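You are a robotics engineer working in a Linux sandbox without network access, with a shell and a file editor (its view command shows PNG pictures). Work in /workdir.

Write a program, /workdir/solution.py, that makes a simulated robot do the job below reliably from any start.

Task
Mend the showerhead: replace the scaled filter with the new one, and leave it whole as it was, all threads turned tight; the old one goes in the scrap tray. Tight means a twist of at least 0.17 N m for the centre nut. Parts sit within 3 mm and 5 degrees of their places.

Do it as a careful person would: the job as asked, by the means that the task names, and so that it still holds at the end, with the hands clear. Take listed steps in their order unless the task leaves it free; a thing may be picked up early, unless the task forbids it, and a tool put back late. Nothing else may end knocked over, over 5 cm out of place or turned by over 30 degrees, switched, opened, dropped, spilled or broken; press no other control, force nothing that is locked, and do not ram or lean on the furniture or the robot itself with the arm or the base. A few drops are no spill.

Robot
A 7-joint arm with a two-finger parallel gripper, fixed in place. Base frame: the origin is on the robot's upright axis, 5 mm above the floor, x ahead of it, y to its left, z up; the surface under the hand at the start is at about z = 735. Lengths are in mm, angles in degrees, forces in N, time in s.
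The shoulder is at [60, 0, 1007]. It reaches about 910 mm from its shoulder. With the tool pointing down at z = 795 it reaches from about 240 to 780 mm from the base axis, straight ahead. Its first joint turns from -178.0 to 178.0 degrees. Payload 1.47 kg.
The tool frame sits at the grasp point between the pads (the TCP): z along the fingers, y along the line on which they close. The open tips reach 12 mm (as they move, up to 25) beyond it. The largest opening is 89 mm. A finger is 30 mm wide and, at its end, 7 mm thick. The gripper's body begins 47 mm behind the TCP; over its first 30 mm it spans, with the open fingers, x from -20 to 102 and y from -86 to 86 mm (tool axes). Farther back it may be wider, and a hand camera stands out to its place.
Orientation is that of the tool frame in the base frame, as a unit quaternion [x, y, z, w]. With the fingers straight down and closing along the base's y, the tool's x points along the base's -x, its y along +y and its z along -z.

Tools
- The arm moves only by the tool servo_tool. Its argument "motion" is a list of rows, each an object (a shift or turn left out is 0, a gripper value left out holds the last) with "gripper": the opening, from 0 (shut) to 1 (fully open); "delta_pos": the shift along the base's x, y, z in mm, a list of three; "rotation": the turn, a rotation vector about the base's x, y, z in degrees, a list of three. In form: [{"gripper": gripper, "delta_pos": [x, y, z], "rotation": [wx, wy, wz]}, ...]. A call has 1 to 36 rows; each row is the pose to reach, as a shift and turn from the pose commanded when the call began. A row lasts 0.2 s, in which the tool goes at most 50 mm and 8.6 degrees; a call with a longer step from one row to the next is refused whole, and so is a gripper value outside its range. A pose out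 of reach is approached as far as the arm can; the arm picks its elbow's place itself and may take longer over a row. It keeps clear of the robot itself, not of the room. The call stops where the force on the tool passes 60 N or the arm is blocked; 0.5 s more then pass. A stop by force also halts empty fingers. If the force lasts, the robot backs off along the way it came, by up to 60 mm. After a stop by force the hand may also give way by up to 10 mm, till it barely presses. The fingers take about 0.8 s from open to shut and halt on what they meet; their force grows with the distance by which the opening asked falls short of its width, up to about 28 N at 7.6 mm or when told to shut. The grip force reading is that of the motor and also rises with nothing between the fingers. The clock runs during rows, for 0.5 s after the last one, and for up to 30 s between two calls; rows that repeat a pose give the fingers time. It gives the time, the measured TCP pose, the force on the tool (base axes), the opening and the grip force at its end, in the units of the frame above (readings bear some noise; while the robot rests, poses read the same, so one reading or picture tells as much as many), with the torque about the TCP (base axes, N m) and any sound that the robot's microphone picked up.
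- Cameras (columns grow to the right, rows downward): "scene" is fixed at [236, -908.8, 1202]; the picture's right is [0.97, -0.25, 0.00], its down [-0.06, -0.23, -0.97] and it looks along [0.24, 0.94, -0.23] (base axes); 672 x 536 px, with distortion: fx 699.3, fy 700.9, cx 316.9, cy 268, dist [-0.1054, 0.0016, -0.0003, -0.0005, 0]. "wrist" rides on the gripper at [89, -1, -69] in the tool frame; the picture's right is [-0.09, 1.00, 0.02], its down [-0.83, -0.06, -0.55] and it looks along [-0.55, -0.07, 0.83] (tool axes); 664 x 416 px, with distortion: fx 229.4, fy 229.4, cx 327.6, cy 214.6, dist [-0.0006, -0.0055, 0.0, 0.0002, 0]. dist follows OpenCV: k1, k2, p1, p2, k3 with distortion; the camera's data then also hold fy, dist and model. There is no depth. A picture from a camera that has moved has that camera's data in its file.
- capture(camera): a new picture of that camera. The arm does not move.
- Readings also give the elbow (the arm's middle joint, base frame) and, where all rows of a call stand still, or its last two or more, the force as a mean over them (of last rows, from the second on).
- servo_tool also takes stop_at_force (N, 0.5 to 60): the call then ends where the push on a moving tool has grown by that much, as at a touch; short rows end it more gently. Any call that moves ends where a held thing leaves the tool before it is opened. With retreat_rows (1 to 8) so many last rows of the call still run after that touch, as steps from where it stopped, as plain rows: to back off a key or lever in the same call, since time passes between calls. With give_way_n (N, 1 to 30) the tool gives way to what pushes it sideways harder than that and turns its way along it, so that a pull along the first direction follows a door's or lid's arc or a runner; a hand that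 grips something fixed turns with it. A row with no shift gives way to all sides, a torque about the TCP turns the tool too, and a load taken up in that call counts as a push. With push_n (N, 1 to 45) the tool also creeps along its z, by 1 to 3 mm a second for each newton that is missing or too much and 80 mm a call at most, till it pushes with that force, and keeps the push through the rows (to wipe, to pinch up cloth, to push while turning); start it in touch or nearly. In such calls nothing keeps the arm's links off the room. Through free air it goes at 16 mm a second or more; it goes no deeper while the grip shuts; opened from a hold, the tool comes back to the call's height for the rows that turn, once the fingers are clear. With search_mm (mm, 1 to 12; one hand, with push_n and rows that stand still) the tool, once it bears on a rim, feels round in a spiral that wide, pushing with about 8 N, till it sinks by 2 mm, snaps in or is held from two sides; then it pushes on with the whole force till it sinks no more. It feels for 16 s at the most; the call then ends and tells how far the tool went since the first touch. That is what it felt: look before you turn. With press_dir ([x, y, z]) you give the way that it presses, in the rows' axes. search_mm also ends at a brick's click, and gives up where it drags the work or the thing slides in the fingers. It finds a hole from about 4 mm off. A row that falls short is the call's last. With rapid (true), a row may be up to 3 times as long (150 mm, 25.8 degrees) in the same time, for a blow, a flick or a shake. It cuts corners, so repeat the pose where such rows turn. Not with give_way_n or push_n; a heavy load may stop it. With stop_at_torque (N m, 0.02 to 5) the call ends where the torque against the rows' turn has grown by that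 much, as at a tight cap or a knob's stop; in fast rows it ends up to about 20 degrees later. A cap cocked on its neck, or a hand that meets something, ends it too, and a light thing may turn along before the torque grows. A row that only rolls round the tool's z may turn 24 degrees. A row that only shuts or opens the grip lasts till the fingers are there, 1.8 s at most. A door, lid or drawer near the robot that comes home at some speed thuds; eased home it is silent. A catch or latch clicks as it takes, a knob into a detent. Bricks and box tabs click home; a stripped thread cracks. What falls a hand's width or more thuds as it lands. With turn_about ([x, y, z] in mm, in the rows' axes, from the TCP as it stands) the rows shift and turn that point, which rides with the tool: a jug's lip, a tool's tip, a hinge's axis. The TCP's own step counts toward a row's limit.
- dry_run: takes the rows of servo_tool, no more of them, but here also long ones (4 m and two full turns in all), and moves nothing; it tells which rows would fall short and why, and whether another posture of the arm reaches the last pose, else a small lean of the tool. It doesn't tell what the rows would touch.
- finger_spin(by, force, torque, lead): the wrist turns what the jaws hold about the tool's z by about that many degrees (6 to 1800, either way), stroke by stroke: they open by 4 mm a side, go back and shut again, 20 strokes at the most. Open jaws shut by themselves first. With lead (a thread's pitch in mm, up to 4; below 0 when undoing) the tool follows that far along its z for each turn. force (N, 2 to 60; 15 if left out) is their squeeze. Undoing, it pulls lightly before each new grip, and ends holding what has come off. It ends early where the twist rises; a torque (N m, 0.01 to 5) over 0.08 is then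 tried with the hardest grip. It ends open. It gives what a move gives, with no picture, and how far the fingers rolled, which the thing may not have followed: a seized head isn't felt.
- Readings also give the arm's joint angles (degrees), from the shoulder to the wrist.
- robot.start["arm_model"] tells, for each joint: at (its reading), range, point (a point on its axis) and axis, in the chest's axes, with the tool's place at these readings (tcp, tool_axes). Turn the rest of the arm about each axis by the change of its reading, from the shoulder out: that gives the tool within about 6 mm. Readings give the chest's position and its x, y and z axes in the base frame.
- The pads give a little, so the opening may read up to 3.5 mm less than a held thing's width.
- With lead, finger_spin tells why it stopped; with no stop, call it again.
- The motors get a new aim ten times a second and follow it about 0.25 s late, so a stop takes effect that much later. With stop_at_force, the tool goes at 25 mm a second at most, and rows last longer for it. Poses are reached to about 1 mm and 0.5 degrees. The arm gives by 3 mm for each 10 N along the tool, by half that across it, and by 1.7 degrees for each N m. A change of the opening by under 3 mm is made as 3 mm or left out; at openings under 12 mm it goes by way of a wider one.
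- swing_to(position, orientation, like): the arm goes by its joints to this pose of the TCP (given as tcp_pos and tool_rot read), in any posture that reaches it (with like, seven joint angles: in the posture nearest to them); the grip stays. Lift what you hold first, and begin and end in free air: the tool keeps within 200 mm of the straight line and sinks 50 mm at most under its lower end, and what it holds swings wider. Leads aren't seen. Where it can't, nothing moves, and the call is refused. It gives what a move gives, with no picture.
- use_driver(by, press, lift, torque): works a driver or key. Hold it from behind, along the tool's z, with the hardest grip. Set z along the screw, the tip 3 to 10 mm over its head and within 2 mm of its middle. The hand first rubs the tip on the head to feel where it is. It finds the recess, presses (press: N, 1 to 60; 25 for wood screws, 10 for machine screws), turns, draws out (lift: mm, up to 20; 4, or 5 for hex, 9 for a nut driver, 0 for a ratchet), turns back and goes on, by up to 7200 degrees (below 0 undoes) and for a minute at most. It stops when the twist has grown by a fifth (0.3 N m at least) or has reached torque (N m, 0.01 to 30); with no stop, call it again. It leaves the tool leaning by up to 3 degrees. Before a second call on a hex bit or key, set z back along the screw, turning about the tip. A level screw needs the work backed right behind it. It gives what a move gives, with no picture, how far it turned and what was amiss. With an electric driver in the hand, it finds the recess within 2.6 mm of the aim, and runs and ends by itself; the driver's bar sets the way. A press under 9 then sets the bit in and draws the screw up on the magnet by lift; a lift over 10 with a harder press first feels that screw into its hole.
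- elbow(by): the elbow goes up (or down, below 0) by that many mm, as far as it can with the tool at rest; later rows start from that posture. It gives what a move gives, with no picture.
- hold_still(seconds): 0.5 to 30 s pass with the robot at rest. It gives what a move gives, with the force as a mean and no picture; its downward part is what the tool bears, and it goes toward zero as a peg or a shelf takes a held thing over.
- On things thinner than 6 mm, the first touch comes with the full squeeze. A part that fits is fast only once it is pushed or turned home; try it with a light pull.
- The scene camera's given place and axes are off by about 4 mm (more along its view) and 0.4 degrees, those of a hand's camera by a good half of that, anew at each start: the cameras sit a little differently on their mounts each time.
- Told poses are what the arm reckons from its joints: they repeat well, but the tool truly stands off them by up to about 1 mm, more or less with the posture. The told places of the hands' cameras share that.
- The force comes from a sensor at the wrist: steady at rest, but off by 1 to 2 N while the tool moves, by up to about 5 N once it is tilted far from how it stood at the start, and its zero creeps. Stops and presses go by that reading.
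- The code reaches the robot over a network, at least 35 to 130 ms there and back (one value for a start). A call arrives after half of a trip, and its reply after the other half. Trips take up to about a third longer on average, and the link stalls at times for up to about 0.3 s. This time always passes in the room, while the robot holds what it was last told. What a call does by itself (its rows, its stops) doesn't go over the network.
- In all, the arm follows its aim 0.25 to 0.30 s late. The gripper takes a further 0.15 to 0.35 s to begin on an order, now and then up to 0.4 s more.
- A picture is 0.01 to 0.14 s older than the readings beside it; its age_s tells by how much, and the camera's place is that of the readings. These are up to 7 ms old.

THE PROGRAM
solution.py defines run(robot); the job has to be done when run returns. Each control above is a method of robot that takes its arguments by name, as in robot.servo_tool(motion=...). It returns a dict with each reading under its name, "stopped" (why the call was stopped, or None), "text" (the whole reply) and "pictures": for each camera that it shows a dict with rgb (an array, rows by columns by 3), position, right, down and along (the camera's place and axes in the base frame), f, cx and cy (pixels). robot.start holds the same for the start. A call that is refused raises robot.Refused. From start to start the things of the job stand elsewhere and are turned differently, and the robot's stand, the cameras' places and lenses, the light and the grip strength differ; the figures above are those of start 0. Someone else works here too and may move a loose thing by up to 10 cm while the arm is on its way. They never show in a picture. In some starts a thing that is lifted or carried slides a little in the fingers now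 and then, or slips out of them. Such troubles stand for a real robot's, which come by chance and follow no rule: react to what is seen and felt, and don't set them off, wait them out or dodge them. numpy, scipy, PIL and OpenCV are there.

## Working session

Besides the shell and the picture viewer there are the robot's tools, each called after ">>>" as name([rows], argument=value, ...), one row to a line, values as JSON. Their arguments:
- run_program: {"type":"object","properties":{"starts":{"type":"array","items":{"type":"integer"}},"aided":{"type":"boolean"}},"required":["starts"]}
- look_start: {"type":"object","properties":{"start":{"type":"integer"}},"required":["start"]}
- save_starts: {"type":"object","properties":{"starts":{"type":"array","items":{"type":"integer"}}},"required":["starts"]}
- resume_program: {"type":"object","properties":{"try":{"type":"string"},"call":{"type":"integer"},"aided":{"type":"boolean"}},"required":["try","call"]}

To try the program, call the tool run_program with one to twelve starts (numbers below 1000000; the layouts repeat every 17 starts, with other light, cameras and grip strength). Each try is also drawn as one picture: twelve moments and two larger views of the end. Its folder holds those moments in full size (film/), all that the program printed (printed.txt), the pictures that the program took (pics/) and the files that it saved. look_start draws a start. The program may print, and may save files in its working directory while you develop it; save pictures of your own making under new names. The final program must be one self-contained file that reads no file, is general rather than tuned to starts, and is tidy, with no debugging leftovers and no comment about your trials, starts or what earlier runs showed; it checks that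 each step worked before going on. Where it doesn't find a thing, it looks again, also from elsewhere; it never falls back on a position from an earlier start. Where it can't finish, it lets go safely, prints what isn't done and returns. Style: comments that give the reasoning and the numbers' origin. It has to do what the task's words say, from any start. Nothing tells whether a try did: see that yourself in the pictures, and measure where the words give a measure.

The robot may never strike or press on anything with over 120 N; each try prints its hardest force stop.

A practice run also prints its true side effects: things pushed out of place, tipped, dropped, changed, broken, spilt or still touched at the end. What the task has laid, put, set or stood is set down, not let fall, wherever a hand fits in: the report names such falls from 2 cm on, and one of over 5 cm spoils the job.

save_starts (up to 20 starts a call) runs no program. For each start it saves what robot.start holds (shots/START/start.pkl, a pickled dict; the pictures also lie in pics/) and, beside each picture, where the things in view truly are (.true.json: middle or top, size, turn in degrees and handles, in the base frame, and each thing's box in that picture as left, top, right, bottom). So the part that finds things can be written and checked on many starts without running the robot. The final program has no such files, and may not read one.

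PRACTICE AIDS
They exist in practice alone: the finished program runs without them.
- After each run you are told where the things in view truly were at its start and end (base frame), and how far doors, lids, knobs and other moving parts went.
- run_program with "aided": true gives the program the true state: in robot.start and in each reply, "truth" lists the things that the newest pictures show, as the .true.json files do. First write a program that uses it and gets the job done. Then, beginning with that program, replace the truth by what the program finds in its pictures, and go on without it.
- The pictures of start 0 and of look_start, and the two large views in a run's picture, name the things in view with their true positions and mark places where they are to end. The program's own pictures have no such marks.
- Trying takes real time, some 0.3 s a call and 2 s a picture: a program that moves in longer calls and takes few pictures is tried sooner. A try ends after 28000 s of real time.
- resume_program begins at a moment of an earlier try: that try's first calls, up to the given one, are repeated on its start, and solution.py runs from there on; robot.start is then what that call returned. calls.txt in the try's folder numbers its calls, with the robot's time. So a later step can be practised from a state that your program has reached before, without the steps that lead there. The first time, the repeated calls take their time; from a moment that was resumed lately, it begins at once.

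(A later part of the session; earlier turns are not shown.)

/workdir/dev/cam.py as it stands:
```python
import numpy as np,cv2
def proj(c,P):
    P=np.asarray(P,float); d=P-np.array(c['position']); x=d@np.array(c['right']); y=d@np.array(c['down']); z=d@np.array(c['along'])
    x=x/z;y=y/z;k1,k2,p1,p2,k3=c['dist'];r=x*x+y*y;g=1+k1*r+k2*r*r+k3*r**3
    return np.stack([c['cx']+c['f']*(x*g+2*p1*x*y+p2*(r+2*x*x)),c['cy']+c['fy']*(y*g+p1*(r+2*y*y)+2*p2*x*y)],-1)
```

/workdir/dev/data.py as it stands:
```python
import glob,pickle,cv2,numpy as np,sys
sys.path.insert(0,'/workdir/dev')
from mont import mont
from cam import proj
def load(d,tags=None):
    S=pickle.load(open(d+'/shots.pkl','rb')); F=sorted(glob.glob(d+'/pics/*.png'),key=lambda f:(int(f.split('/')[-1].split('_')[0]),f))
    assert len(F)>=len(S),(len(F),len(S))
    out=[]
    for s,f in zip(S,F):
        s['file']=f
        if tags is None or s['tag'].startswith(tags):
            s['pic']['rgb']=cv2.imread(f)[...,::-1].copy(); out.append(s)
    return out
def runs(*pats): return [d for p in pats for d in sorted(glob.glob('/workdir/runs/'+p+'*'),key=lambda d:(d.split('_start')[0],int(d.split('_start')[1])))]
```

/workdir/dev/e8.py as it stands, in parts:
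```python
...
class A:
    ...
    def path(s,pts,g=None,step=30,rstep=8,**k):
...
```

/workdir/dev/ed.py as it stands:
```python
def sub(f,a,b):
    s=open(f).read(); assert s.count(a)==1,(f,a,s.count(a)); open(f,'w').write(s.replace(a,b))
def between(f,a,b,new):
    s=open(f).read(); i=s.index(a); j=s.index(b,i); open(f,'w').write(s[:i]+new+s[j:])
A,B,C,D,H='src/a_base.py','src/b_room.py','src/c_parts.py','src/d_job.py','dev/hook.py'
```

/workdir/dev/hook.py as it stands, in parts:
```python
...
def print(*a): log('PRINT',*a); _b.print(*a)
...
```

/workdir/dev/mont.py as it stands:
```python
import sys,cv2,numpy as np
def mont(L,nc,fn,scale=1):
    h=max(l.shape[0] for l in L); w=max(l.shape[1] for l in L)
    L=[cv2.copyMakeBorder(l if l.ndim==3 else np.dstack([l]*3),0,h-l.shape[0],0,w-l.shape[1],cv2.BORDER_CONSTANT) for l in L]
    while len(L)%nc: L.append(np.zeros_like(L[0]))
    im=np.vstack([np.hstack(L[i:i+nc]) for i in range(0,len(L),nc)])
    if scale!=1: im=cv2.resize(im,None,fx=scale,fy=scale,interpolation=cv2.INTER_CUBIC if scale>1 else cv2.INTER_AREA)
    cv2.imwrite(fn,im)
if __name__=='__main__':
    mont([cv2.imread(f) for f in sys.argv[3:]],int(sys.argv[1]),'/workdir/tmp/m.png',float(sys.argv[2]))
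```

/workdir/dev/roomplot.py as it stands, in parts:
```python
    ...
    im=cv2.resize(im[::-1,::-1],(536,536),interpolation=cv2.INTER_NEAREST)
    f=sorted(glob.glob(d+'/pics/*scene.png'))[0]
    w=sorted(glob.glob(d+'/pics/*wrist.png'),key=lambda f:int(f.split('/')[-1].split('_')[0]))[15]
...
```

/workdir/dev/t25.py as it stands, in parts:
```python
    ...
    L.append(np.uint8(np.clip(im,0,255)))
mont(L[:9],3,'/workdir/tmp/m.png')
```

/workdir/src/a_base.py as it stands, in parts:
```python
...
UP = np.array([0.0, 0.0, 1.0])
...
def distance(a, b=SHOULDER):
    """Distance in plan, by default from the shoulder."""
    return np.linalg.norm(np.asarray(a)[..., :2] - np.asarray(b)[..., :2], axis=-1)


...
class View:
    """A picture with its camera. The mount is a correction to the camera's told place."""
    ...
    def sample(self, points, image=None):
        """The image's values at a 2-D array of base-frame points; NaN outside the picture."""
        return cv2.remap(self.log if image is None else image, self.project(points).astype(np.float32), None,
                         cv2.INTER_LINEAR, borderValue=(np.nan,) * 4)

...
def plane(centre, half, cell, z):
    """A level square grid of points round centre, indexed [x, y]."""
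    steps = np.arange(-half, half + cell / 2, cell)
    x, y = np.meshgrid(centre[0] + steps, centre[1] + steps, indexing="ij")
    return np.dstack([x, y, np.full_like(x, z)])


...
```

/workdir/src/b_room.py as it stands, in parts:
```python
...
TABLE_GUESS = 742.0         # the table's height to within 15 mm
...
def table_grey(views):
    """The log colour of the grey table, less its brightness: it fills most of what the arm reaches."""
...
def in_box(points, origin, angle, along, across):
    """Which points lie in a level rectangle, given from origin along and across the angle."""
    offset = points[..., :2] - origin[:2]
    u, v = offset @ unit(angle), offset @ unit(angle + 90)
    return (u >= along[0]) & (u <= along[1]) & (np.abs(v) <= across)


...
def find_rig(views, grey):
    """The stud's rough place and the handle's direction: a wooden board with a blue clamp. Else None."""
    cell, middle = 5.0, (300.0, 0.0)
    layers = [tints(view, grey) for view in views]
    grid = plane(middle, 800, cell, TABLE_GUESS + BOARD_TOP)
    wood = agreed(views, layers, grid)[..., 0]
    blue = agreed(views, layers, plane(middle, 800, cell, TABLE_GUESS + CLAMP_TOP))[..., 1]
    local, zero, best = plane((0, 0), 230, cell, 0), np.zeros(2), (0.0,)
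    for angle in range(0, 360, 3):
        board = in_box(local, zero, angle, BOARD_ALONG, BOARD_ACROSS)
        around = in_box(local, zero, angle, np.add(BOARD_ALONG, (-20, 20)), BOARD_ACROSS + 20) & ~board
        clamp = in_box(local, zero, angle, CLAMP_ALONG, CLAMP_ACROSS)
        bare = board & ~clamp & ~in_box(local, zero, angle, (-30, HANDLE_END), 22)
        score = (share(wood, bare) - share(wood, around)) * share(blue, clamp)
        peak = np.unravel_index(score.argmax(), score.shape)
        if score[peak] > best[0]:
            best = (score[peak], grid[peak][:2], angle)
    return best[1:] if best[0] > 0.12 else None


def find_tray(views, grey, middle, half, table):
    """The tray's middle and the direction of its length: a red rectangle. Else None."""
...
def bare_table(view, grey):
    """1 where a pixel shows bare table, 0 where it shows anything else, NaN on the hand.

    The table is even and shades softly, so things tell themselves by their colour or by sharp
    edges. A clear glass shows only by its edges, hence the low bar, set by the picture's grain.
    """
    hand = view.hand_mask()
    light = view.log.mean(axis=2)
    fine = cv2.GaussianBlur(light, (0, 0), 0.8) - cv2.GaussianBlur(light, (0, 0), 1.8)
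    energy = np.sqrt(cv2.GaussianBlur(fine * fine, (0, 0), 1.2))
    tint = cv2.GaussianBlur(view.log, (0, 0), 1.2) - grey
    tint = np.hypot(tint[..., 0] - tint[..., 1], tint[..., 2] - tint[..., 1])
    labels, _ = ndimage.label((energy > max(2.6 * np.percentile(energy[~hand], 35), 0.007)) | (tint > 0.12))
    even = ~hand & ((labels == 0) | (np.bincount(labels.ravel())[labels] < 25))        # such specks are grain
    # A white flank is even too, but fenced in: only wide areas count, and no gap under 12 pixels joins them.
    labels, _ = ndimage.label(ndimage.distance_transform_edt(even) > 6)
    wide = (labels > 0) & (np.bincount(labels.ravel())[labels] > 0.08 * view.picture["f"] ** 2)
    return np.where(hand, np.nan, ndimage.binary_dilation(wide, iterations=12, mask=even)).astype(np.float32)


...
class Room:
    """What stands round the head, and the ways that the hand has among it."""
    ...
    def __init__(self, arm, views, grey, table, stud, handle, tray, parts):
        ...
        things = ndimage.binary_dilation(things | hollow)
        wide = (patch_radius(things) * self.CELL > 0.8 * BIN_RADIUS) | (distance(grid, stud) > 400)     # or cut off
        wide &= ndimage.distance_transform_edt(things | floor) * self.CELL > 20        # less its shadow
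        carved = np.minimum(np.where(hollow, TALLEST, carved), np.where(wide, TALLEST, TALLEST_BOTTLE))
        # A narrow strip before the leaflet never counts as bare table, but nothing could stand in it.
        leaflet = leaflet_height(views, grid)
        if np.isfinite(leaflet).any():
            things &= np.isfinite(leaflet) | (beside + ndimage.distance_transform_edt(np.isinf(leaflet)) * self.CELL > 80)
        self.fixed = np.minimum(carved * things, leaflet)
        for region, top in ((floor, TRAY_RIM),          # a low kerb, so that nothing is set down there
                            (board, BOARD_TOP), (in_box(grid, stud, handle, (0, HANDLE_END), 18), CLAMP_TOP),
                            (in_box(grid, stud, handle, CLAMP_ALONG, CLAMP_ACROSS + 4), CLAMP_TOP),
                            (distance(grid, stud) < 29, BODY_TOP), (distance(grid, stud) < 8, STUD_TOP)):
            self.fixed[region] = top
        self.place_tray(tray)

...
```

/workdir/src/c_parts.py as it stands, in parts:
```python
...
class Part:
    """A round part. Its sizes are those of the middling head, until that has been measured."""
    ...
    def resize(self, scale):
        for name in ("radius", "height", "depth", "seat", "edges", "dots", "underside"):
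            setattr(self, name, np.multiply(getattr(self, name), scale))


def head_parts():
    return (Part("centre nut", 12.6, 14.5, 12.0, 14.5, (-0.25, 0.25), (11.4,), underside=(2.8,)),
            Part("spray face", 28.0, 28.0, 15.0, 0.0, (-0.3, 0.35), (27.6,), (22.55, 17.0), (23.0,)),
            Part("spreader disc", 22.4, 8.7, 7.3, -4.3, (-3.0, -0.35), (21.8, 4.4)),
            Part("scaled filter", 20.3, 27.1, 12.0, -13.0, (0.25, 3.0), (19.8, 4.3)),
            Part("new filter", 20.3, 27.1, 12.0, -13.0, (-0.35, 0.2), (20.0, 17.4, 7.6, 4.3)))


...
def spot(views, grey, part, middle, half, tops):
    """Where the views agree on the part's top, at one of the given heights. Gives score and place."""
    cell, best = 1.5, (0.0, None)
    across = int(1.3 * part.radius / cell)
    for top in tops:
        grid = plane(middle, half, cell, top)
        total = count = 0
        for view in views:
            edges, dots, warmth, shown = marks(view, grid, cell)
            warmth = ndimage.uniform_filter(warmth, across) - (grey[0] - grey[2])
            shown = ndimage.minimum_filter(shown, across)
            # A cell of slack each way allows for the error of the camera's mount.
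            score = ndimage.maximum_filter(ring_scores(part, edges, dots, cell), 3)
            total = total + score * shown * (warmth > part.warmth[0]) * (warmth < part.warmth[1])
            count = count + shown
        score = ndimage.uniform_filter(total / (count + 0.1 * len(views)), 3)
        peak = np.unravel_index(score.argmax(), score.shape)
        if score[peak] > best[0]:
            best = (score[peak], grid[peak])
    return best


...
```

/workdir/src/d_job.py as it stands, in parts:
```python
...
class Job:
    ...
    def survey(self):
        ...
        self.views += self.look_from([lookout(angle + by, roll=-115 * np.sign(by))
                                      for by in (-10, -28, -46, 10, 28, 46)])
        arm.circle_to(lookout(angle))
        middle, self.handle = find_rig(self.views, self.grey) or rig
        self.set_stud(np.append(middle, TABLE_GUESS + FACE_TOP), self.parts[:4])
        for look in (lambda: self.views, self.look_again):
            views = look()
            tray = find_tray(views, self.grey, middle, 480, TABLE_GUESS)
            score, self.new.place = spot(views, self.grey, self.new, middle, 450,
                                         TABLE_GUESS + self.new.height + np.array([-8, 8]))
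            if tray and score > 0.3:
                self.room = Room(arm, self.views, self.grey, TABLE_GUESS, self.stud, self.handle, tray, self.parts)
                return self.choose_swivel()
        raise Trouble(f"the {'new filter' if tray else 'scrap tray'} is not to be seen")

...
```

```bash
cd /workdir && cat > dev/t26.py <<'E'
import sys,time; sys.path.insert(0,'/workdir/dev')
from data import *
for f in ('a_base','b_room','c_parts','d_job'): exec(open(f'/workdir/src/{f}.py').read())
np.set_printoptions(precision=0,suppress=True,linewidth=200)
from multiprocessing import Pool
cv2.setNumThreads(1)
def one(d):
    try: S=[s for s in load(d,('persist/survey','survey')) if s['cam']=='wrist'][:13]
    except Exception: return
    if len(S)<13: return
    try: o=np.load(d+'/room.npz')['o']
    except Exception:
        t=S[-1]['truth']; o=np.r_[np.array(t['spray face']['centre'][:2])-480,t['filter']['foot_top_z'][0]]
    V=[View(s['pic'],s['state']) for s in S]; grey=table_grey(V[:7]); out=[]
    for e in eval(sys.argv[1]):
        G=Part('tumbler',40,92,0,0,(-3,3),e); t0=time.time()
        s,p=spot(V,grey,G,o[:2]+480,480,[o[2]+92]); out.append('%.2f %s %.1fs'%(s,p[:2],time.time()-t0))
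    t=S[-1]['truth']
    return ' '.join([d[14:],*out,str(t['tumbler']['centre'][:2]) if 'tumbler' in t else '-' if t else '?'])
for r in Pool(2).imap(one,runs(*sys.argv[2:])):
    if r: print(r)
E
python3 dev/t26.py "[(39.5,),(40,36),(38,),(36,)]" 015_start4 015_start6 015_start12 020_start67 023_start0 025_start3 026_start6 028_start117 028_start112 028_start113 028_start118
```

```text
015_start4 0.18 [466. 152.] 2.4s 0.19 [ 488. -448.] 2.2s 0.21 [ 487. -448.] 2.2s 0.25 [ 487. -448.] 2.1s [489.0, -456.0]
015_start43 0.15 [816. 351.] 2.4s 0.15 [814. 351.] 2.2s 0.16 [814. 352.] 2.2s 0.17 [816. 344.] 2.2s -
015_start6 0.49 [ 190. -589.] 2.2s 0.47 [ 190. -588.] 2.1s 0.49 [ 190. -588.] 2.1s 0.51 [ 190. -588.] 2.1s [190.0, -591.0]
015_start12 0.47 [ 278. -310.] 2.2s 0.44 [ 281. -311.] 2.1s 0.46 [ 280. -308.] 2.2s 0.46 [ 281. -311.] 2.1s [281.0, -311.0]
020_start67 0.43 [420. 256.] 2.0s 0.41 [422. 256.] 2.0s 0.45 [422. 254.] 2.1s 0.43 [422. 256.] 2.1s [421.0, 254.0]
023_start0 0.44 [529.  -9.] 2.1s 0.42 [529.  -8.] 2.1s 0.45 [531.  -9.] 2.0s 0.40 [529.  -8.] 2.1s [531.0, -9.0]
025_start3 0.47 [354. 236.] 2.1s 0.44 [357. 236.] 2.1s 0.45 [354. 236.] 2.1s 0.42 [357. 236.] 2.1s [354.0, 236.0]
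026_start6 0.50 [ 189. -589.] 2.2s 0.47 [ 189. -589.] 2.0s 0.49 [ 189. -589.] 2.2s 0.52 [ 189. -588.] 2.1s [190.0, -591.0]
028_start117 0.41 [435. 465.] 2.2s 0.36 [434. 462.] 2.1s 0.39 [432. 462.] 2.1s 0.41 [435. 461.] 2.1s ?
028_start112 0.15 [950. 329.] 2.2s 0.14 [950. 328.] 2.1s 0.15 [950. 329.] 2.1s 0.15 [885. 110.] 2.1s ?
028_start113 0.21 [468. 105.] 2.3s 0.22 [470. 106.] 2.0s 0.24 [470. 106.] 2.1s 0.28 [473. 106.] 2.2s ?
028_start118 0.23 [802. 681.] 2.2s 0.20 [802. 681.] 2.2s 0.23 [804. 681.] 2.2s 0.20 [363. 385.] 2.4s ?
```

```bash
cd /workdir && python3 dev/t26.py "[(39,)]" 015 017 018 020 022 023 024 025 026 027 028 | sort -k2 -n | awk '{printf "%s | ", $0; if (NR%3==0) print ""}' | sed 's/_start/_/g; s/ [0-9]\.[0-9]s//g'
```

```text
015_33 0.14 [165.  43.] - | 015_9 0.15 [738. 518.] - | 017_33 0.15 [183.  25.] - | 
018_26 0.15 [740. 518.] - | 018_55 0.15 [811.  83.] - | 020_33 0.15 [785. 671.] - | 
022_103 0.15 [808. 188.] ? | 015_43 0.16 [814. 352.] - | 020_84 0.17 [793. 671.] - | 
015_15 0.18 [366. 226.] - | 017_26 0.18 [342. 299.] - | 015_26 0.19 [344. 300.] - | 
015_4 0.19 [466. 152.] [489.0, -456.0] | 017_4 0.19 [466. 153.] - | 015_8 0.20 [ 854. -342.] - | 
018_43 0.20 [334. 454.] - | 020_50 0.20 [359. 402.] - | 018_50 0.21 [354. 403.] - | 
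020_16 0.21 [796. 674.] - | 022_101 0.21 [795. 676.] ? | 018_33 0.26 [501. 143.] - | 
018_61 0.27 [378. 187.] - | 022_100 0.30 [ 911. -119.] ? | 015_0 0.32 [516. 518.] - | 
015_2 0.35 [676. 320.] - | 020_67 0.44 [420. 256.] [421.0, 254.0] | 022_102 0.46 [528. -10.] ? | 
015_12 0.47 [ 278. -310.] [281.0, -311.0] | 018_40 0.48 [ 194. -587.] [190.0, -591.0] | 015_6 0.50 [ 190. -589.] [190.0, -591.0] | 
017_6 0.50 [ 189. -589.] [189.0, -591.0] | 015_23 0.51 [ 193. -590.] [189.0, -591.0] | 017_12 0.51 [ 489. -270.] [490.0, -270.0] | 
017_23 0.51 [ 193. -589.] [189.0, -591.0] | 018_12 0.52 [ 489. -270.] [490.0, -270.0] | multiprocessing.pool.RemoteTraceback: 
"""
Traceback (most recent call last):
  File "/workdir/dev/t26.py", line 11, in one
    try: o=np.load(d+'/room.npz')['o']
           ~~~~~~~^^^^^^^^^^^^^^^
FileNotFoundError: [Errno 2] No such file or directory: '/workdir/runs/022_start104/room.npz'

During handling of the above exception, another exception occurred:

Traceback (most recent call last):
  File "/workdir/dev/t26.py", line 13, in one
    t=S[-1]['truth']; o=np.r_[np.array(t['spray face']['centre'][:2])-480,t['filter']['foot_top_z'][0]]
                                       ~^^^^^^^^^^^^^^
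KeyError: 'spray face'
"""

The above exception was the direct cause of the following exception:

Traceback (most recent call last):
  File "/workdir/dev/t26.py", line 20, in <module>
    for r in Pool(2).imap(one,runs(*sys.argv[2:])):
             ~~~~~~~~~~~~^^^^^^^^^^^^^^^^^^^^^^^^^
KeyError: 'spray face'
```

```bash
cd /workdir && sed -i "s/        t=S\[-1\]\['truth'\]; o=np.r_/        t=S[-1]['truth']\n        if not t: return\n        o=np.r_/" dev/t26.py && python3 dev/t26.py "[(39,)]" 022 023 024 025 026 027 028 | sort -k2 -n | awk '{printf "%s | ", $0; if (NR%3==0) print ""}' | sed 's/_start/_/g; s/ [0-9]\.[0-9]s//g'
cat > dev/t27.py <<'E'
import sys; sys.path.insert(0,'/workdir/dev')
from data import *
for f in ('a_base','b_room','c_parts','d_job'): exec(open(f'/workdir/src/{f}.py').read())
L=[]
for d,x,y in eval(sys.argv[1]):
    S=[s for s in load('runs/'+d.replace('_','_start'),('persist/survey','survey')) if s['cam']=='wrist'][:13]
    V=[View(s['pic'],s['state']) for s in S]
    p=np.array([x,y,742+92.])
    V=sorted([v for v in V if np.isfinite(v.sample(p[None,None])).all()],key=lambda v:np.linalg.norm(v.eye-p))[:3]
    for v in V:
        im=np.uint8(np.clip(np.nan_to_num(np.exp(v.sample(plane(p,110,1,p[2]))))*1.3,0,255))[...,::-1].copy(); cv2.circle(im,(110,110),44,(0,255,0),1); cv2.putText(im,d,(2,14),0,.5,(0,255,255)); L.append(im)
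mont(L,6,'tmp/m.png')
E
python3 dev/t27.py "[('015_2',676,320),('015_0',516,518),('022_100',911,-119),('018_61',378,187),('018_33',501,143),('028_113',470,106)]"
```

```text
022_107 0.13 [805. 667.] ? | 022_103 0.15 [808. 188.] ? | 025_8 0.15 [586. 104.] - | 
025_9 0.15 [738. 517.] - | 028_112 0.15 [950. 329.] ? | 028_120 0.16 [884. 154.] ? | 
028_119 0.17 [123.  39.] ? | 022_110 0.18 [172. -15.] ? | 023_111 0.18 [808. 572.] - | 
023_5 0.18 [382. 379.] - | 026_1 0.18 [202.   8.] - | 023_1 0.19 [199.  -7.] - | 
024_4 0.19 [466. 151.] [489.0, -456.0] | 023_3 0.20 [424.  -4.] - | 024_3 0.20 [424.  -2.] - | 
022_101 0.21 [795. 676.] ? | 023_108 0.21 [ 500. -814.] - | 026_16 0.21 [798. 674.] - | 
026_3 0.21 [568. 501.] - | 028_113 0.22 [468. 106.] ? | 028_122 0.23 [427.  -6.] ? | 
028_118 0.24 [802. 681.] ? | 023_102 0.25 [497. 522.] - | 022_106 0.26 [406. 115.] ? | 
024_1 0.27 [411. 268.] - | 025_1 0.27 [411. 268.] - | 027_10 0.28 [380. 184.] - | 
022_100 0.30 [ 911. -119.] ? | 028_115 0.32 [487. -65.] ? | 025_4 0.33 [ 478. -377.] - | 
023_104 0.34 [674. 324.] - | 028_116 0.36 [727.  52.] ? | 028_114 0.39 [ 278. -308.] ? | 
027_16 0.40 [420. 256.] [421.0, 254.0] | 028_117 0.41 [435. 465.] ? | 022_108 0.44 [ 190. -589.] ? | 
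023_0 0.44 [529.  -9.] [531.0, -9.0] | 022_102 0.46 [528. -10.] ? | 022_105 0.46 [356. 236.] ? | 
025_3 0.47 [354. 236.] [354.0, 236.0] | 025_7 0.47 [884. -27.] - | 026_7 0.47 [884. -27.] - | 
027_7 0.47 [884. -27.] - | 028_121 0.47 [ 496. -131.] ? | 028_123 0.50 [489. 213.] ? | 
026_12 0.51 [ 489. -270.] [490.0, -270.0] | 026_6 0.51 [ 189. -589.] [190.0, -591.0] | 022_109 0.52 [881. -29.] ? | 
022_111 0.52 [457. 213.] ? | 
```

View /workdir/tmp/m.png

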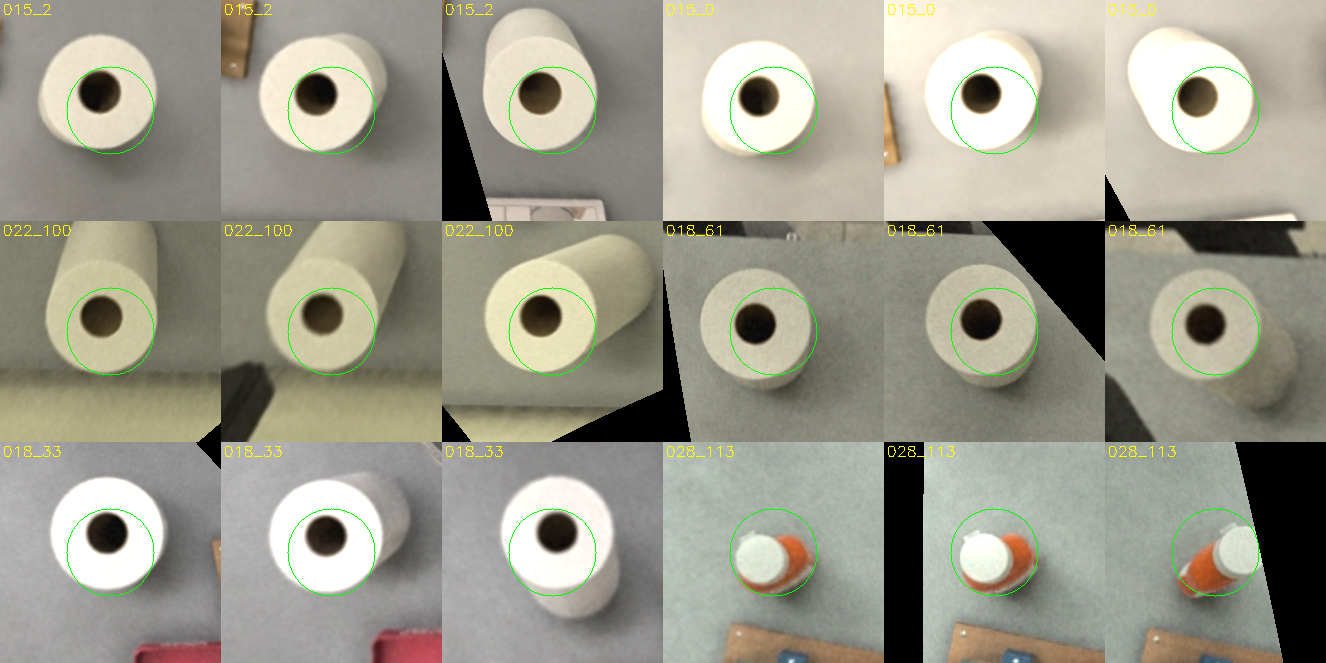

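```bash
cd /workdir && python3 - <<'E'
exec(open('dev/ed.py').read())
sub(C,'''    """Where the views agree on the part's top, at one of the given heights. Gives score and place."""
    cell, best = 1.5, (0.0, None)
''','''    """The places, clearest first, where the views agree on the part's top at one of the given heights."""
    cell, found = 1.5, []
''')
sub(C,'''        peak = np.unravel_index(score.argmax(), score.shape)
        if score[peak] > best[0]:
            best = (score[peak], grid[peak])
    return best


def fit_top''','''        peaks = (score > 0.29) & (score == ndimage.maximum_filter(score, across))
        found += zip(score[peaks], grid[peaks])
    return [place for _, place in sorted(found, key=lambda peak: -peak[0])]


def fit_top''')
sub(C,'''def head_parts():''','''GLASS = Part("drinking glass", 40.0, 92.0, 0.0, 0.0, (-3.0, 3.0), (39.0,))


def head_parts():''')
sub(B,'''        self.fixed = np.minimum(carved * things, leaflet)
''','''        self.fixed = np.minimum(carved * things, leaflet)
        # The table shows through a glass's walls, so it may be carved away; its rim tells where it stands.
        for rim in spot(views, grey, GLASS, stud, 480, [table + GLASS.height]):
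            self.fixed = np.maximum(self.fixed, (GLASS.height + 4) * (distance(grid, rim) < GLASS.radius + 4))
''')
sub(B,'''    edges. A clear glass shows only by its edges, hence the low bar, set by the picture's grain.''','''    edges. Pale things show only by faint edges, hence the low bar, set by the picture's grain.''')
sub(D,'''            score, self.new.place = spot(views, self.grey, self.new, middle, 450,
                                         TABLE_GUESS + self.new.height + np.array([-8, 8]))
            if tray and score > 0.3:
''','''            filters = spot(views, self.grey, self.new, middle, 450, TABLE_GUESS + self.new.height + np.array([-8, 8]))
            if tray and filters:
                self.new.place = filters[0]
''')
E
grep -n "missed" -B12 -A12 runs/028_start123/log.txt | cut -c1-220; grep -n "missed" -B22 -A3 runs/028_start123/mycalls.txt | cut -c1-260
```

```text
46-choose_grip spreader disc [657.26 -70.53 764.69   3.88   0.  ] roll 11
47-fit_top pic44 sighted/approach spreader disc [657.44 -70.48 749.08] off [0.17 0.05] k 1.000 s 0.73 
48-slid spreader disc 0.0
49-release spreader disc [526.58  31.9  814.88] over table 65.80 over seat [ 0.3   0.27 -0.33] in hand [ 0.45  0.   17.02] t 468.1
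50-fit_top pic47 sighted/fit spreader disc [527.17  31.67 815.21] off [0.89 0.04] k 1.000 s 0.61 
51-choose_grip spray face [622.15 146.22 774.79   3.88   0.  ] roll -11
52-fit_top pic48 sighted/approach spray face [622.11 146.18 769.02] off [-0.04 -0.05] k 1.000 s 0.74 
53-slid spray face 0.2
54-release spray face [526.71  31.62 819.42] over table 50.40 over seat [ 0.43 -0.01 -0.23] in hand [0.04 0.   5.38] t 503.6
55-fit_top pic51 sighted/fit spray face [526.95  31.32 819.65] off [ 0.67 -0.31] k 1.000 s 0.72 
56-choose_grip centre nut [639.56  37.61 767.53  -6.12   0.  ] roll -10
57-fit_top pic52 sighted/approach centre nut [639.08  37.71 755.07] off [-0.47  0.1 ] k 1.000 s 0.65 
58:PRINT Mishap: the centre nut missed the stud.
59-release centre nut [640.16  37.7  762.08] over table 7.01 over seat [113.88   6.07 -72.55] in hand [ 0.1   0.   12.72] t 538.0
60-fit_top pic54 sighted/park centre nut [640.52  38.74 755.07] off [0.37 1.03] k 1.000 s 0.70 
61-fit_body centre nut n 4605 s 0.74 [640.46  38.88 746.77] tilt 14 
62-fit_body centre nut n 195 s 0.75 [640.61  39.08 747.4 ] tilt 4 
63-top_direction [-0.07 -0.02  1.  ]
64-choose_grip centre nut [640.61  39.08 767.53  73.9    0.  ] roll 70
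65-fit_top pic61 sighted/approach centre nut [640.46  38.46 755.07] off [-0.15 -0.63] k 1.000 s 0.71 
66-release centre nut [526.1   32.86 839.18] over table 84.11 over seat [-0.18  1.23  4.55] in hand [-0.31  0.   13.32] t 621.5
67-touch_head 834.0413601349977 (0.0, -86.10325652143598, 83.89674347856402)
68-PRINT The centre nut is down on the face and tight at 0.41 N m.
69-PRINT The showerhead is mended.
70-SUM calls 497 t 793.3 j [ 39.  44.  29. 121.] swivel 0 elbow 94 F 7 tw 12 [0.28, 0.25, 0.27, 0.29, 0.41, 0.4, 0.49]
334-330 serv grip/release 502.6 (([526.5,31.5,824.8,3.9,0.]),([0.2,-0.,-0.])) F [0.1, 0.3, -0.4] Tz 0.01 o 70.5 j3 -16.0 mean force: [-0.07, 0.44, -0.23]
335-331 serv release/fit 503.6 (([526.5,31.5,869.8,3.9,0.]),([-0.4,0.1,-0.5])) F [0.0, 0.5, -0.2] Tz 0.01 o 70.5 j3 -16.4
336-# release spray face [526.71  31.62 819.42] over table 50.40 over seat [ 0.43 -0.01 -0.23] in hand [0.04 0.   5.38] t 503.6
337-332 hold sighted/fit 504.7  F [0.1, 0.4, -0.3] Tz 0.02 o 70.5 j3 -16.4 mean force: [0.01, 0.45, -0.32]
338-# fit_top pic51 sighted/fit spray face [526.95  31.32 819.65] off [ 0.67 -0.31] k 1.000 s 0.72 
339-# choose_grip centre nut [639.56  37.61 767.53  -6.12   0.  ] roll -10
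340-334 serv grip/travel 506.2 (([526.5,31.5,869.8,3.9,0.]),([-0.2,0.1,-0.5])) F [0.1, 0.5, -0.3] Tz 0.02 o 42.5 j3 -16.4 mean force: [0.01, 0.43, -0.32]
341-335 serv travel/approach 509.4 (([639.6,37.6,812.5,-6.1,0.]),([-0.3,-0.3,-0.7])) F [-0.2, 0.4, -0.3] Tz 0.02 o 42.5 j3 -14.3
342-336 hold sighted/approach 510.5  F [-0.1, 0.4, -0.2] Tz 0.01 o 42.5 j3 -14.3 mean force: [-0.11, 0.39, -0.2]
343-# fit_top pic52 sighted/approach centre nut [639.08  37.71 755.07] off [-0.47  0.1 ] k 1.000 s 0.65 
344-338 serv grasp/take 511.3 (([639.1,37.7,787.9,-6.1,0.]),([0.8,0.3,0.9])) F [-0.2, 0.3, -0.2] Tz 0.0 o 42.5 j3 -13.7
345-339 serv feel/grasp 513.3 (([639.1,37.7,767.5,-6.1,0.]),([0.,0.7,0.2])) F [0.1, 0.2, -0.1] Tz 0.01 o 42.5 j3 -13.1
346-340 serv grip/grasp 515.3 (([639.1,37.7,767.5,-6.1,0.]),([0.,0.6,0.3])) F [-0.1, 0.0, -0.1] Tz 0.01 o 24.8 j3 -13.1 mean force: [-0.04, 0.1, -0.13]
347-341 hold take/move 516.3  F [0.0, 0.1, -0.1] Tz 0.01 o 24.8 j3 -13.1 mean force: [-0.07, 0.12, -0.11]
348-343 serv lift/take 517.8 (([639.1,37.7,792.5,-6.1,0.]),([-0.3,0.2,0.5])) F [-0.2, 0.1, -0.6] Tz 0.01 o 24.8 j3 -13.6
349-344 serv travel/line_up 521.8 (([526.3,31.5,872.4,83.9,0.]),([-0.1,0.2,-0.3])) F [0.2, 0.3, -0.3] Tz 0.01 o 24.8 j3 -2.3
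350-345 serv line_up/screw_on 522.6 (([526.4,31.4,868.6,83.9,0.]),([-0.1,0.6,-0.3])) F [0.0, 0.3, -0.1] Tz 0.01 o 24.8 j3 -2.3
351-346 serv line_up/screw_on 523.4 (([526.4,31.1,864.7,83.9,0.]),([-0.6,0.1,-0.3])) F [0.0, 0.3, -0.6] Tz 0.01 o 24.8 j3 -2.3
352-347 serv line_up/screw_on 524.2 (([526.7,31.4,860.6,83.9,0.]),([0.1,0.4,0.1])) F [0.0, 0.4, 0.1] Tz 0.01 o 24.8 j3 -2.3
353-348 hold upward_force/screw_on 525.3  F [0.0, 0.2, 0.0] Tz 0.01 o 24.8 j3 -2.3 mean force: [-0.09, 0.3, 0.07]
354-349 serv feel/screw_on 528.1 (([526.4,31.2,850.3,83.9,0.]),([-0.2,0.1,1.5])) F [-1.6, 0.2, 2.4] Tz 0.0 o 24.8 j3 -2.3
355-350 serv back_off/screw_on 529.3 (([526.4,31.2,870.8,83.9,0.]),([-0.5,0.6,-0.2])) F [-0.3, 0.3, -0.4] Tz 0.01 o 24.8 j3 -2.2
356:# PRINT Mishap: the centre nut missed the stud.
357-351 serv travel/set_down 532.5 (([640.2,37.7,802.8,73.9,0.]),([-0.1,-0.1,-0.2])) F [0.0, 0.4, -0.2] Tz 0.02 o 24.8 j3 -4.9
358-352 serv feel/set_down 534.7 (([640.2,37.7,773.8,73.9,0.]),([0.4,0.,1.])) F [-0.4, 0.3, 2.4] Tz 0.02 o 24.8 j3 -4.5
359-353 serv feel/set_down 535.8 (([640.2,37.7,759.8,73.9,0.]),([-0.,-0.1,15.])) F [-0.4, 0.2, 1.0] Tz 0.01 o 24.8 j3 -4.5
```

```bash
cd /workdir && sed -n 356,366p runs/028_start123/mycalls.txt | cut -c1-300; python3 - <<'E'
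import sys; sys.path.insert(0,'dev')
from data import *
S=load('runs/028_start123')
L=[]
for i in (52,53,54,61,62):
    im=S[i]['pic']['rgb'][...,::-1][150:400,200:470].copy(); im=cv2.resize(im,None,fx=1.4,fy=1.4); cv2.putText(im,str(i)+S[i]['tag'][-25:],(2,14),0,.5,(0,255,255)); L.append(im)
mont(L,5,'tmp/m.png')
E
```

```text
# PRINT Mishap: the centre nut missed the stud.
351 serv travel/set_down 532.5 (([640.2,37.7,802.8,73.9,0.]),([-0.1,-0.1,-0.2])) F [0.0, 0.4, -0.2] Tz 0.02 o 24.8 j3 -4.9
352 serv feel/set_down 534.7 (([640.2,37.7,773.8,73.9,0.]),([0.4,0.,1.])) F [-0.4, 0.3, 2.4] Tz 0.02 o 24.8 j3 -4.5
353 serv feel/set_down 535.8 (([640.2,37.7,759.8,73.9,0.]),([-0.,-0.1,15.])) F [-0.4, 0.2, 1.0] Tz 0.01 o 24.8 j3 -4.5
354 serv grip/release 537.0 (([640.2,37.7,773.8,73.9,0.]),([-0.,-0.1,0.9])) F [0.2, 0.4, 0.1] Tz 0.02 o 38.5 j3 -4.5 mean force: [-0.03, 0.29, 0.16]
355 serv release/set_down 538.0 (([640.2,37.7,818.8,73.9,0.]),([-0.4,0.5,0.8])) F [0.1, -0.1, -0.3] Tz 0.02 o 38.5 j3 -4.5
# release centre nut [640.16  37.7  762.08] over table 7.01 over seat [113.88   6.07 -72.55] in hand [ 0.1   0.   12.72] t 538.0
356 hold sighted/park 539.1  F [0.1, -0.2, -0.3] Tz 0.01 o 38.5 j3 -4.5 mean force: [0.14, -0.04, -0.17]
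# fit_top pic54 sighted/park centre nut [640.52  38.74 755.07] off [0.37 1.03] k 1.000 s 0.70 
358 serv grip/travel 540.8 (([640.2,37.7,818.8,73.9,0.]),([-0.4,0.4,0.8])) F [0.2, -0.1, -0.1] Tz 0.01 o 88.8 j3 -4.5 mean force: [0.13, -0.04, -0.17]
359 serv travel/look_round 546.8 (([630.4,12.7,818.8,-98.,0.]),([0.4,0.2,0.6])) F [-0.1, 0.2, -0.2] Tz 0.01 o 88.8 j3 -36.0
```

View /workdir/tmp/m.png

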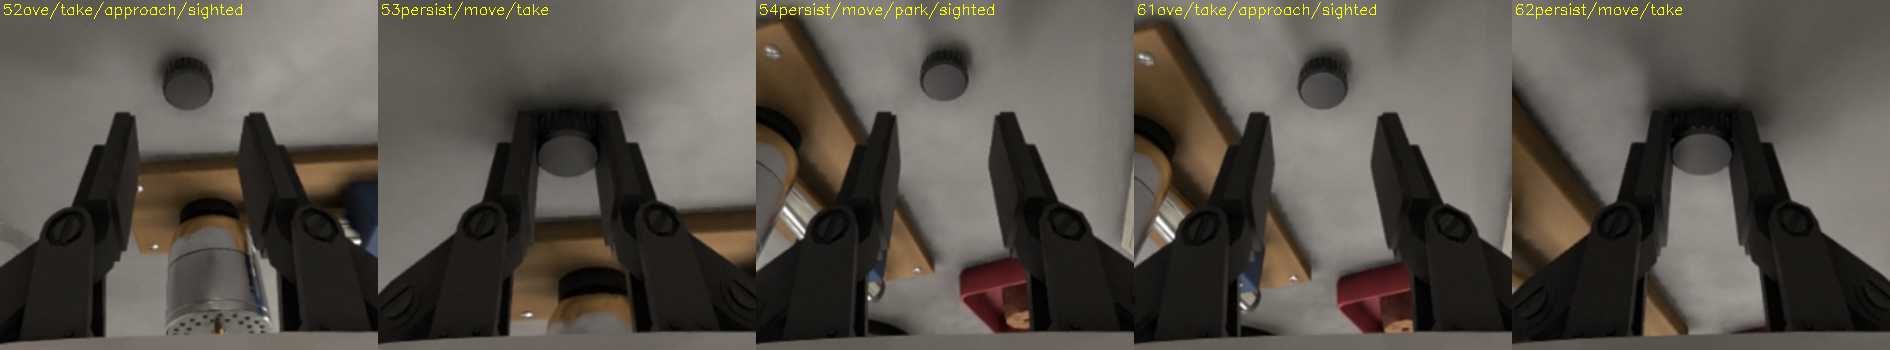

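```bash
cd /workdir; awk 'length>120{print FILENAME":"FNR": "length}' src/*.py; python3 -m pyflakes --version 2>&1 | head -1; cat src/*.py > tmp/all.py; python3 - <<'E'
import ast,re
s=open('tmp/all.py').read(); t=ast.parse(s)
names=set()
for n in ast.walk(t):
    if isinstance(n,(ast.FunctionDef,ast.ClassDef)): names.add(n.name)
for n in t.body:
    if isinstance(n,ast.Assign):
        for x in ast.walk(n.targets[0]):
            if isinstance(x,ast.Name): names.add(x.id)
for n in sorted(names):
    if len(re.findall(r'\b'+n+r'\b',s))<2: print('unused',n)
for f in ast.walk(t):
    if isinstance(f,ast.FunctionDef):
        st={x.id for x in ast.walk(f) if isinstance(x,ast.Name) and isinstance(x.ctx,ast.Store)}|{a.arg for a in f.args.args}
        ld={x.id for x in ast.walk(f) if isinstance(x,ast.Name) and isinstance(x.ctx,ast.Load)}
        if st-ld-{'_','self'}: print(f.name,st-ld)
E
cat > dev/t28.py <<'E'
import sys,time; sys.path.insert(0,'/workdir/dev')
from data import *
for f in ('a_base','b_room','c_parts','d_job'): exec(open(f'/workdir/src/{f}.py').read())
from multiprocessing import Pool
cv2.setNumThreads(1)
def one(d):
    try: S=[s for s in load(d,('persist/survey','survey')) if s['cam']=='wrist'][:13]; o=np.load(d+'/room.npz')['o']
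    except Exception: return
    V=[View(s['pic'],s['state']) for s in S]; grey=table_grey(V[:7]); P=head_parts(); T=o[2]
    c,ang=find_rig(V,grey); stud=o+[480,480,77]; tray=find_tray(V,grey,stud,480,T)
    for p in P: p.place=stud+p.seat*UP
    P[4].place=spot(V,grey,P[4],c,450,[T+27])[0]
    R=Room(type('A',(),{'swivel':0.})(),V,grey,T,stud,ang,tray,P); h=R.heights[::-1,::-1]
    im=cv2.applyColorMap(np.uint8(h/400*255),cv2.COLORMAP_TURBO); im[h==0]=255; im=cv2.resize(im,(240,240),interpolation=0); cv2.putText(im,d.split('start')[1],(4,232),0,.5,(0,255,255),2)
    return np.hstack([im,cv2.resize(cv2.imread(sorted(glob.glob(d+'/pics/*scene.png'))[0])[100:],(370,240))])
mont([r for r in Pool(2).imap(one,runs(*sys.argv[1:])) if r is not None],3,'tmp/m.png')
E
python3 dev/t28.py 028
```

```text
src/b_room.py:219: 122
src/b_room.py:307: 124
src/c_parts.py:202: 121
python3.13: No module named pyflakes
unused run
```

View /workdir/tmp/m.png

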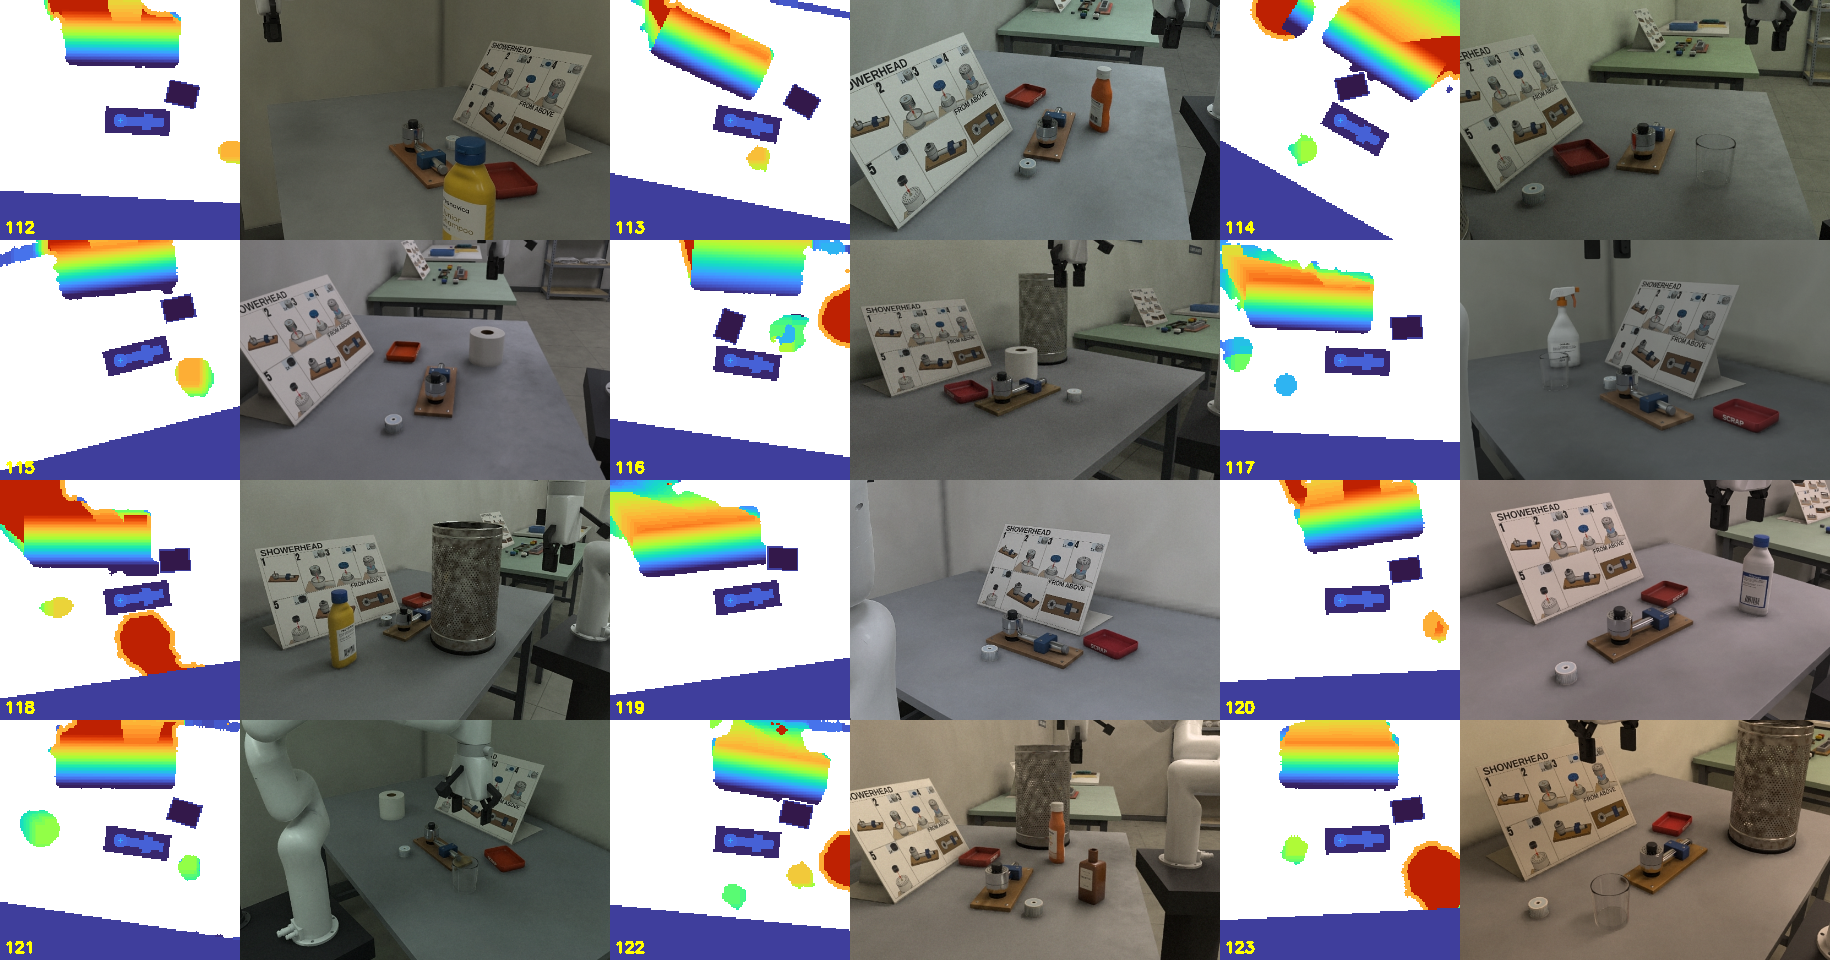

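```bash
cd /workdir && cat > dev/t29.py <<'E'
import sys,time; sys.path.insert(0,'/workdir/dev')
from data import *
for f in ('a_base','b_room','c_parts','d_job'): exec(open(f'/workdir/src/{f}.py').read())
from multiprocessing import Pool
cv2.setNumThreads(1)
ROLL=Part('roll',56,98,0,0,(-3,3),(55.5,21.))
def one(d):
    try: A=load(d,('persist/survey','survey')); S=[s for s in A if s['cam']=='wrist'][:13]; t=S[-1]['truth']; T=t['filter']['foot_top_z'][0]
    except Exception: return []
    V=[View(s['pic'],s['state']) for s in S]; grey=table_grey(V[:7]); P=head_parts()
    c,ang=find_rig(V,grey); stud=np.r_[t['spray face']['centre'][:2],T+77]; tray=find_tray(V,grey,stud,480,T)
    for p in P: p.place=stud+p.seat*UP
    P[4].place=np.r_[t['filter']['centre'][:2],T+27]
    R=Room(type('A',(),{'swivel':0.})(),V,grey,T,stud,ang,tray,P); out=[]
    for n,o in t.items():
        if 'size' in o and len(o['size'])>2 and o['size'][2]>88 and 'leaflet' not in n and distance(o['centre'],stud)<470:
            m=in_box(R.grid,np.array(o['centre']),o['yaw'],(-o['size'][0]*.33,o['size'][0]*.33),o['size'][1]*.33)
            out.append((n[-12:],np.percentile(R.heights[m],10)-o['size'][2],np.median(R.heights[m])-o['size'][2],distance(o['centre'],stud),d[14:].replace('start','')))
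    return out
L=sorted(sum(Pool(2).map(one,runs(*sys.argv[1:])),[]))
for n in sorted({l[0] for l in L}): print(n,' | '.join('%.0f/%.0f d%.0f %s'%l[1:] for l in L if l[0]==n)[:420])
E
python3 dev/t29.py 015 017 018 020 023 024 025 026 027
```

```text
ampoo bottle 43/43 d192 023_3 | 43/43 d192 024_3 | 43/43 d214 026_3 | 43/43 d243 015_33 | 43/43 d243 017_33 | 43/43 d243 018_50 | 43/43 d243 020_33 | 43/43 d243 020_50 | 51/51 d142 018_43 | 59/67 d146 015_15 | 70/70 d186 017_4
brown bottle 22/22 d280 015_23 | 22/22 d280 017_23 | 30/30 d280 017_6 | 46/46 d314 018_55 | 62/70 d149 024_4 | 62/70 d149 025_4 | 70/70 d149 017_4 | 70/78 d149 015_4 | 78/86 d221 024_3 | 110/134 d207 025_8 | 153/153 d221 023_3
r gel bottle 55/55 d145 018_55 | 55/55 d231 020_16 | 55/55 d231 026_16 | 63/63 d170 023_5 | 63/63 d231 020_84 | 63/71 d307 023_3 | 63/71 d307 024_3 | 79/79 d240 025_7 | 79/79 d240 027_7 | 79/87 d249 015_2
ream cleaner 41/41 d395 023_1 | 60/60 d397 026_1
rforated bin 5/5 d194 018_33 | 5/5 d195 015_33 | 5/5 d195 017_33 | 5/5 d195 018_50 | 5/5 d195 020_33 | 5/5 d195 020_50 | 5/5 d368 015_43 | 5/5 d368 018_26 | 5/5 d368 023_111 | 5/5 d368 015_9 | 5/5 d368 025_9
spray bottle -86/5 d205 026_6 | -78/5 d205 015_6 | 5/5 d192 015_8 | 5/5 d192 025_8 | 5/5 d205 018_40 | 5/5 d205 023_108 | 5/5 d208 017_12 | 5/5 d208 026_12 | 5/5 d211 015_26 | 5/5 d211 017_26 | 26/34 d423 015_0 | 34/34 d423 023_102
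toilet roll 54/78 d172 015_2 | 62/78 d172 023_104 | 62/78 d196 023_0 | 86/86 d425 025_4 | 94/110 d196 015_0 | 110/118 d300 018_33 | 110/142 d196 023_102 | 110/150 d201 024_1 | 118/150 d201 025_1 | 158/158 d232 027_10 | 177/177 d232 018_61
tumbler 4/4 d394 015_6 | 4/4 d394 026_6 | 4/4 d395 017_6 | 60/68 d394 018_40 | 64/84 d395 017_23 | 68/84 d395 015_23 | 76/84 d178 015_12 | 92/100 d328 023_0 | 100/132 d207 027_16 | 116/132 d207 020_67 | 116/140 d208 017_12 | 116/140 d208 026_12 | 116/148 d208 018_12 | 180/183 d229 025_3
```

```bash
cd /workdir && sed -i "s/G=Part('tumbler',40,92/G=Part('tumbler',e[0]+1,92/; s/\[o\[2\]+92\]/[o[2]+(92 if e[0]<45 else 98)]/" dev/t26.py && python3 dev/t26.py "[(55.5,21)]" 015 018 022 028 | sort -k2 -n | awk '{printf "%s | ", $0; if (NR%3==0) print ""}' | sed 's/_start/_/g; s/ [0-9]\.[0-9]s[^|]*//g'
```

```text
multiprocessing.pool.RemoteTraceback: 
"""
Traceback (most recent call last):
  File "/workdir/dev/t26.py", line 19, in one
    s,p=spot(V,grey,G,o[:2]+480,480,[o[2]+(92 if e[0]<45 else 98)]); out.append('%.2f %s %.1fs'%(s,p[:2],time.time()-t0))
    ^^^
ValueError: not enough values to unpack (expected 2, got 1)
"""

The above exception was the direct cause of the following exception:

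Traceback (most recent call last):
  File "/workdir/dev/t26.py", line 22, in <module>
    for r in Pool(2).imap(one,runs(*sys.argv[2:])):
             ~~~~~~~~~~~~^^^^^^^^^^^^^^^^^^^^^^^^^
ValueError: not enough values to unpack (expected 2, got 1)
```

```bash
cd /workdir && python3 - <<'E'
s=open('dev/t26.py').read()
s=s.replace("exec(open(f'/workdir/src/{f}.py').read())","exec(open(f'/workdir/src/{f}.py').read().replace('score > 0.29','score > 0.05').replace('[place for _, place in sorted(found','[(_,place) for _, place in sorted(found'))")
s=s.replace("else 98)]);","else 98)])[0];")
open('dev/t26.py','w').write(s)
E
python3 dev/t26.py "[(55.5,21)]" 015 018 022 028 | sort -k2 -n | awk '{printf "%s | ", $0; if (NR%3==0) print ""}' | sed 's/_start/_/g; s/ [0-9]\.[0-9]s[^|]*//g'
```

```text
015_33 0.11 [370. 398.]| 015_8 0.11 [882. 190.]| 015_43 0.12 [732. 492.]| 
015_15 0.13 [534. 246.]| 018_26 0.13 [720. 529.]| 018_43 0.13 [733. 491.]| 
022_101 0.13 [435. 234.]| 022_105 0.13 [342. 228.]| 028_112 0.13 [164.  38.]| 
028_119 0.13 [125.  47.]| 028_120 0.13 [809. 358.]| 028_122 0.13 [436.  12.]| 
015_12 0.14 [ 398. -446.]| 015_23 0.14 [ 904. -763.]| 015_26 0.14 [363. 308.]| 
015_6 0.14 [ 182. -600.]| 015_9 0.14 [718. 530.]| 018_40 0.14 [ 500. -350.]| 
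022_103 0.14 [805. 365.]| 022_107 0.14 [897. 563.]| 022_108 0.14 [ 505. -360.]| 
022_109 0.14 [865. -36.]| 028_113 0.14 [489. 100.]| 028_118 0.14 [349. 408.]| 
018_12 0.15 [ 507. -278.]| 018_50 0.15 [379. 394.]| 018_55 0.15 [789.  86.]| 
022_106 0.15 [535.  35.]| 028_114 0.15 [ 393. -449.]| 015_4 0.16 [535.  35.]| 
022_110 0.16 [594.  90.]| 028_117 0.16 [113.  98.]| 028_123 0.17 [535.  33.]| 
022_111 0.51 [304. 327.]| 022_102 0.52 [947. -88.]| 018_33 0.53 [483. 145.]| 
022_100 0.53 [ 890. -126.]| 018_61 0.54 [369. 172.]| 015_0 0.56 [504. 500.]| 
028_121 0.61 [644. 463.]| 028_115 0.62 [473. -75.]| 015_2 0.69 [656. 308.]| 
028_116 0.72 [709.  41.]| 
```

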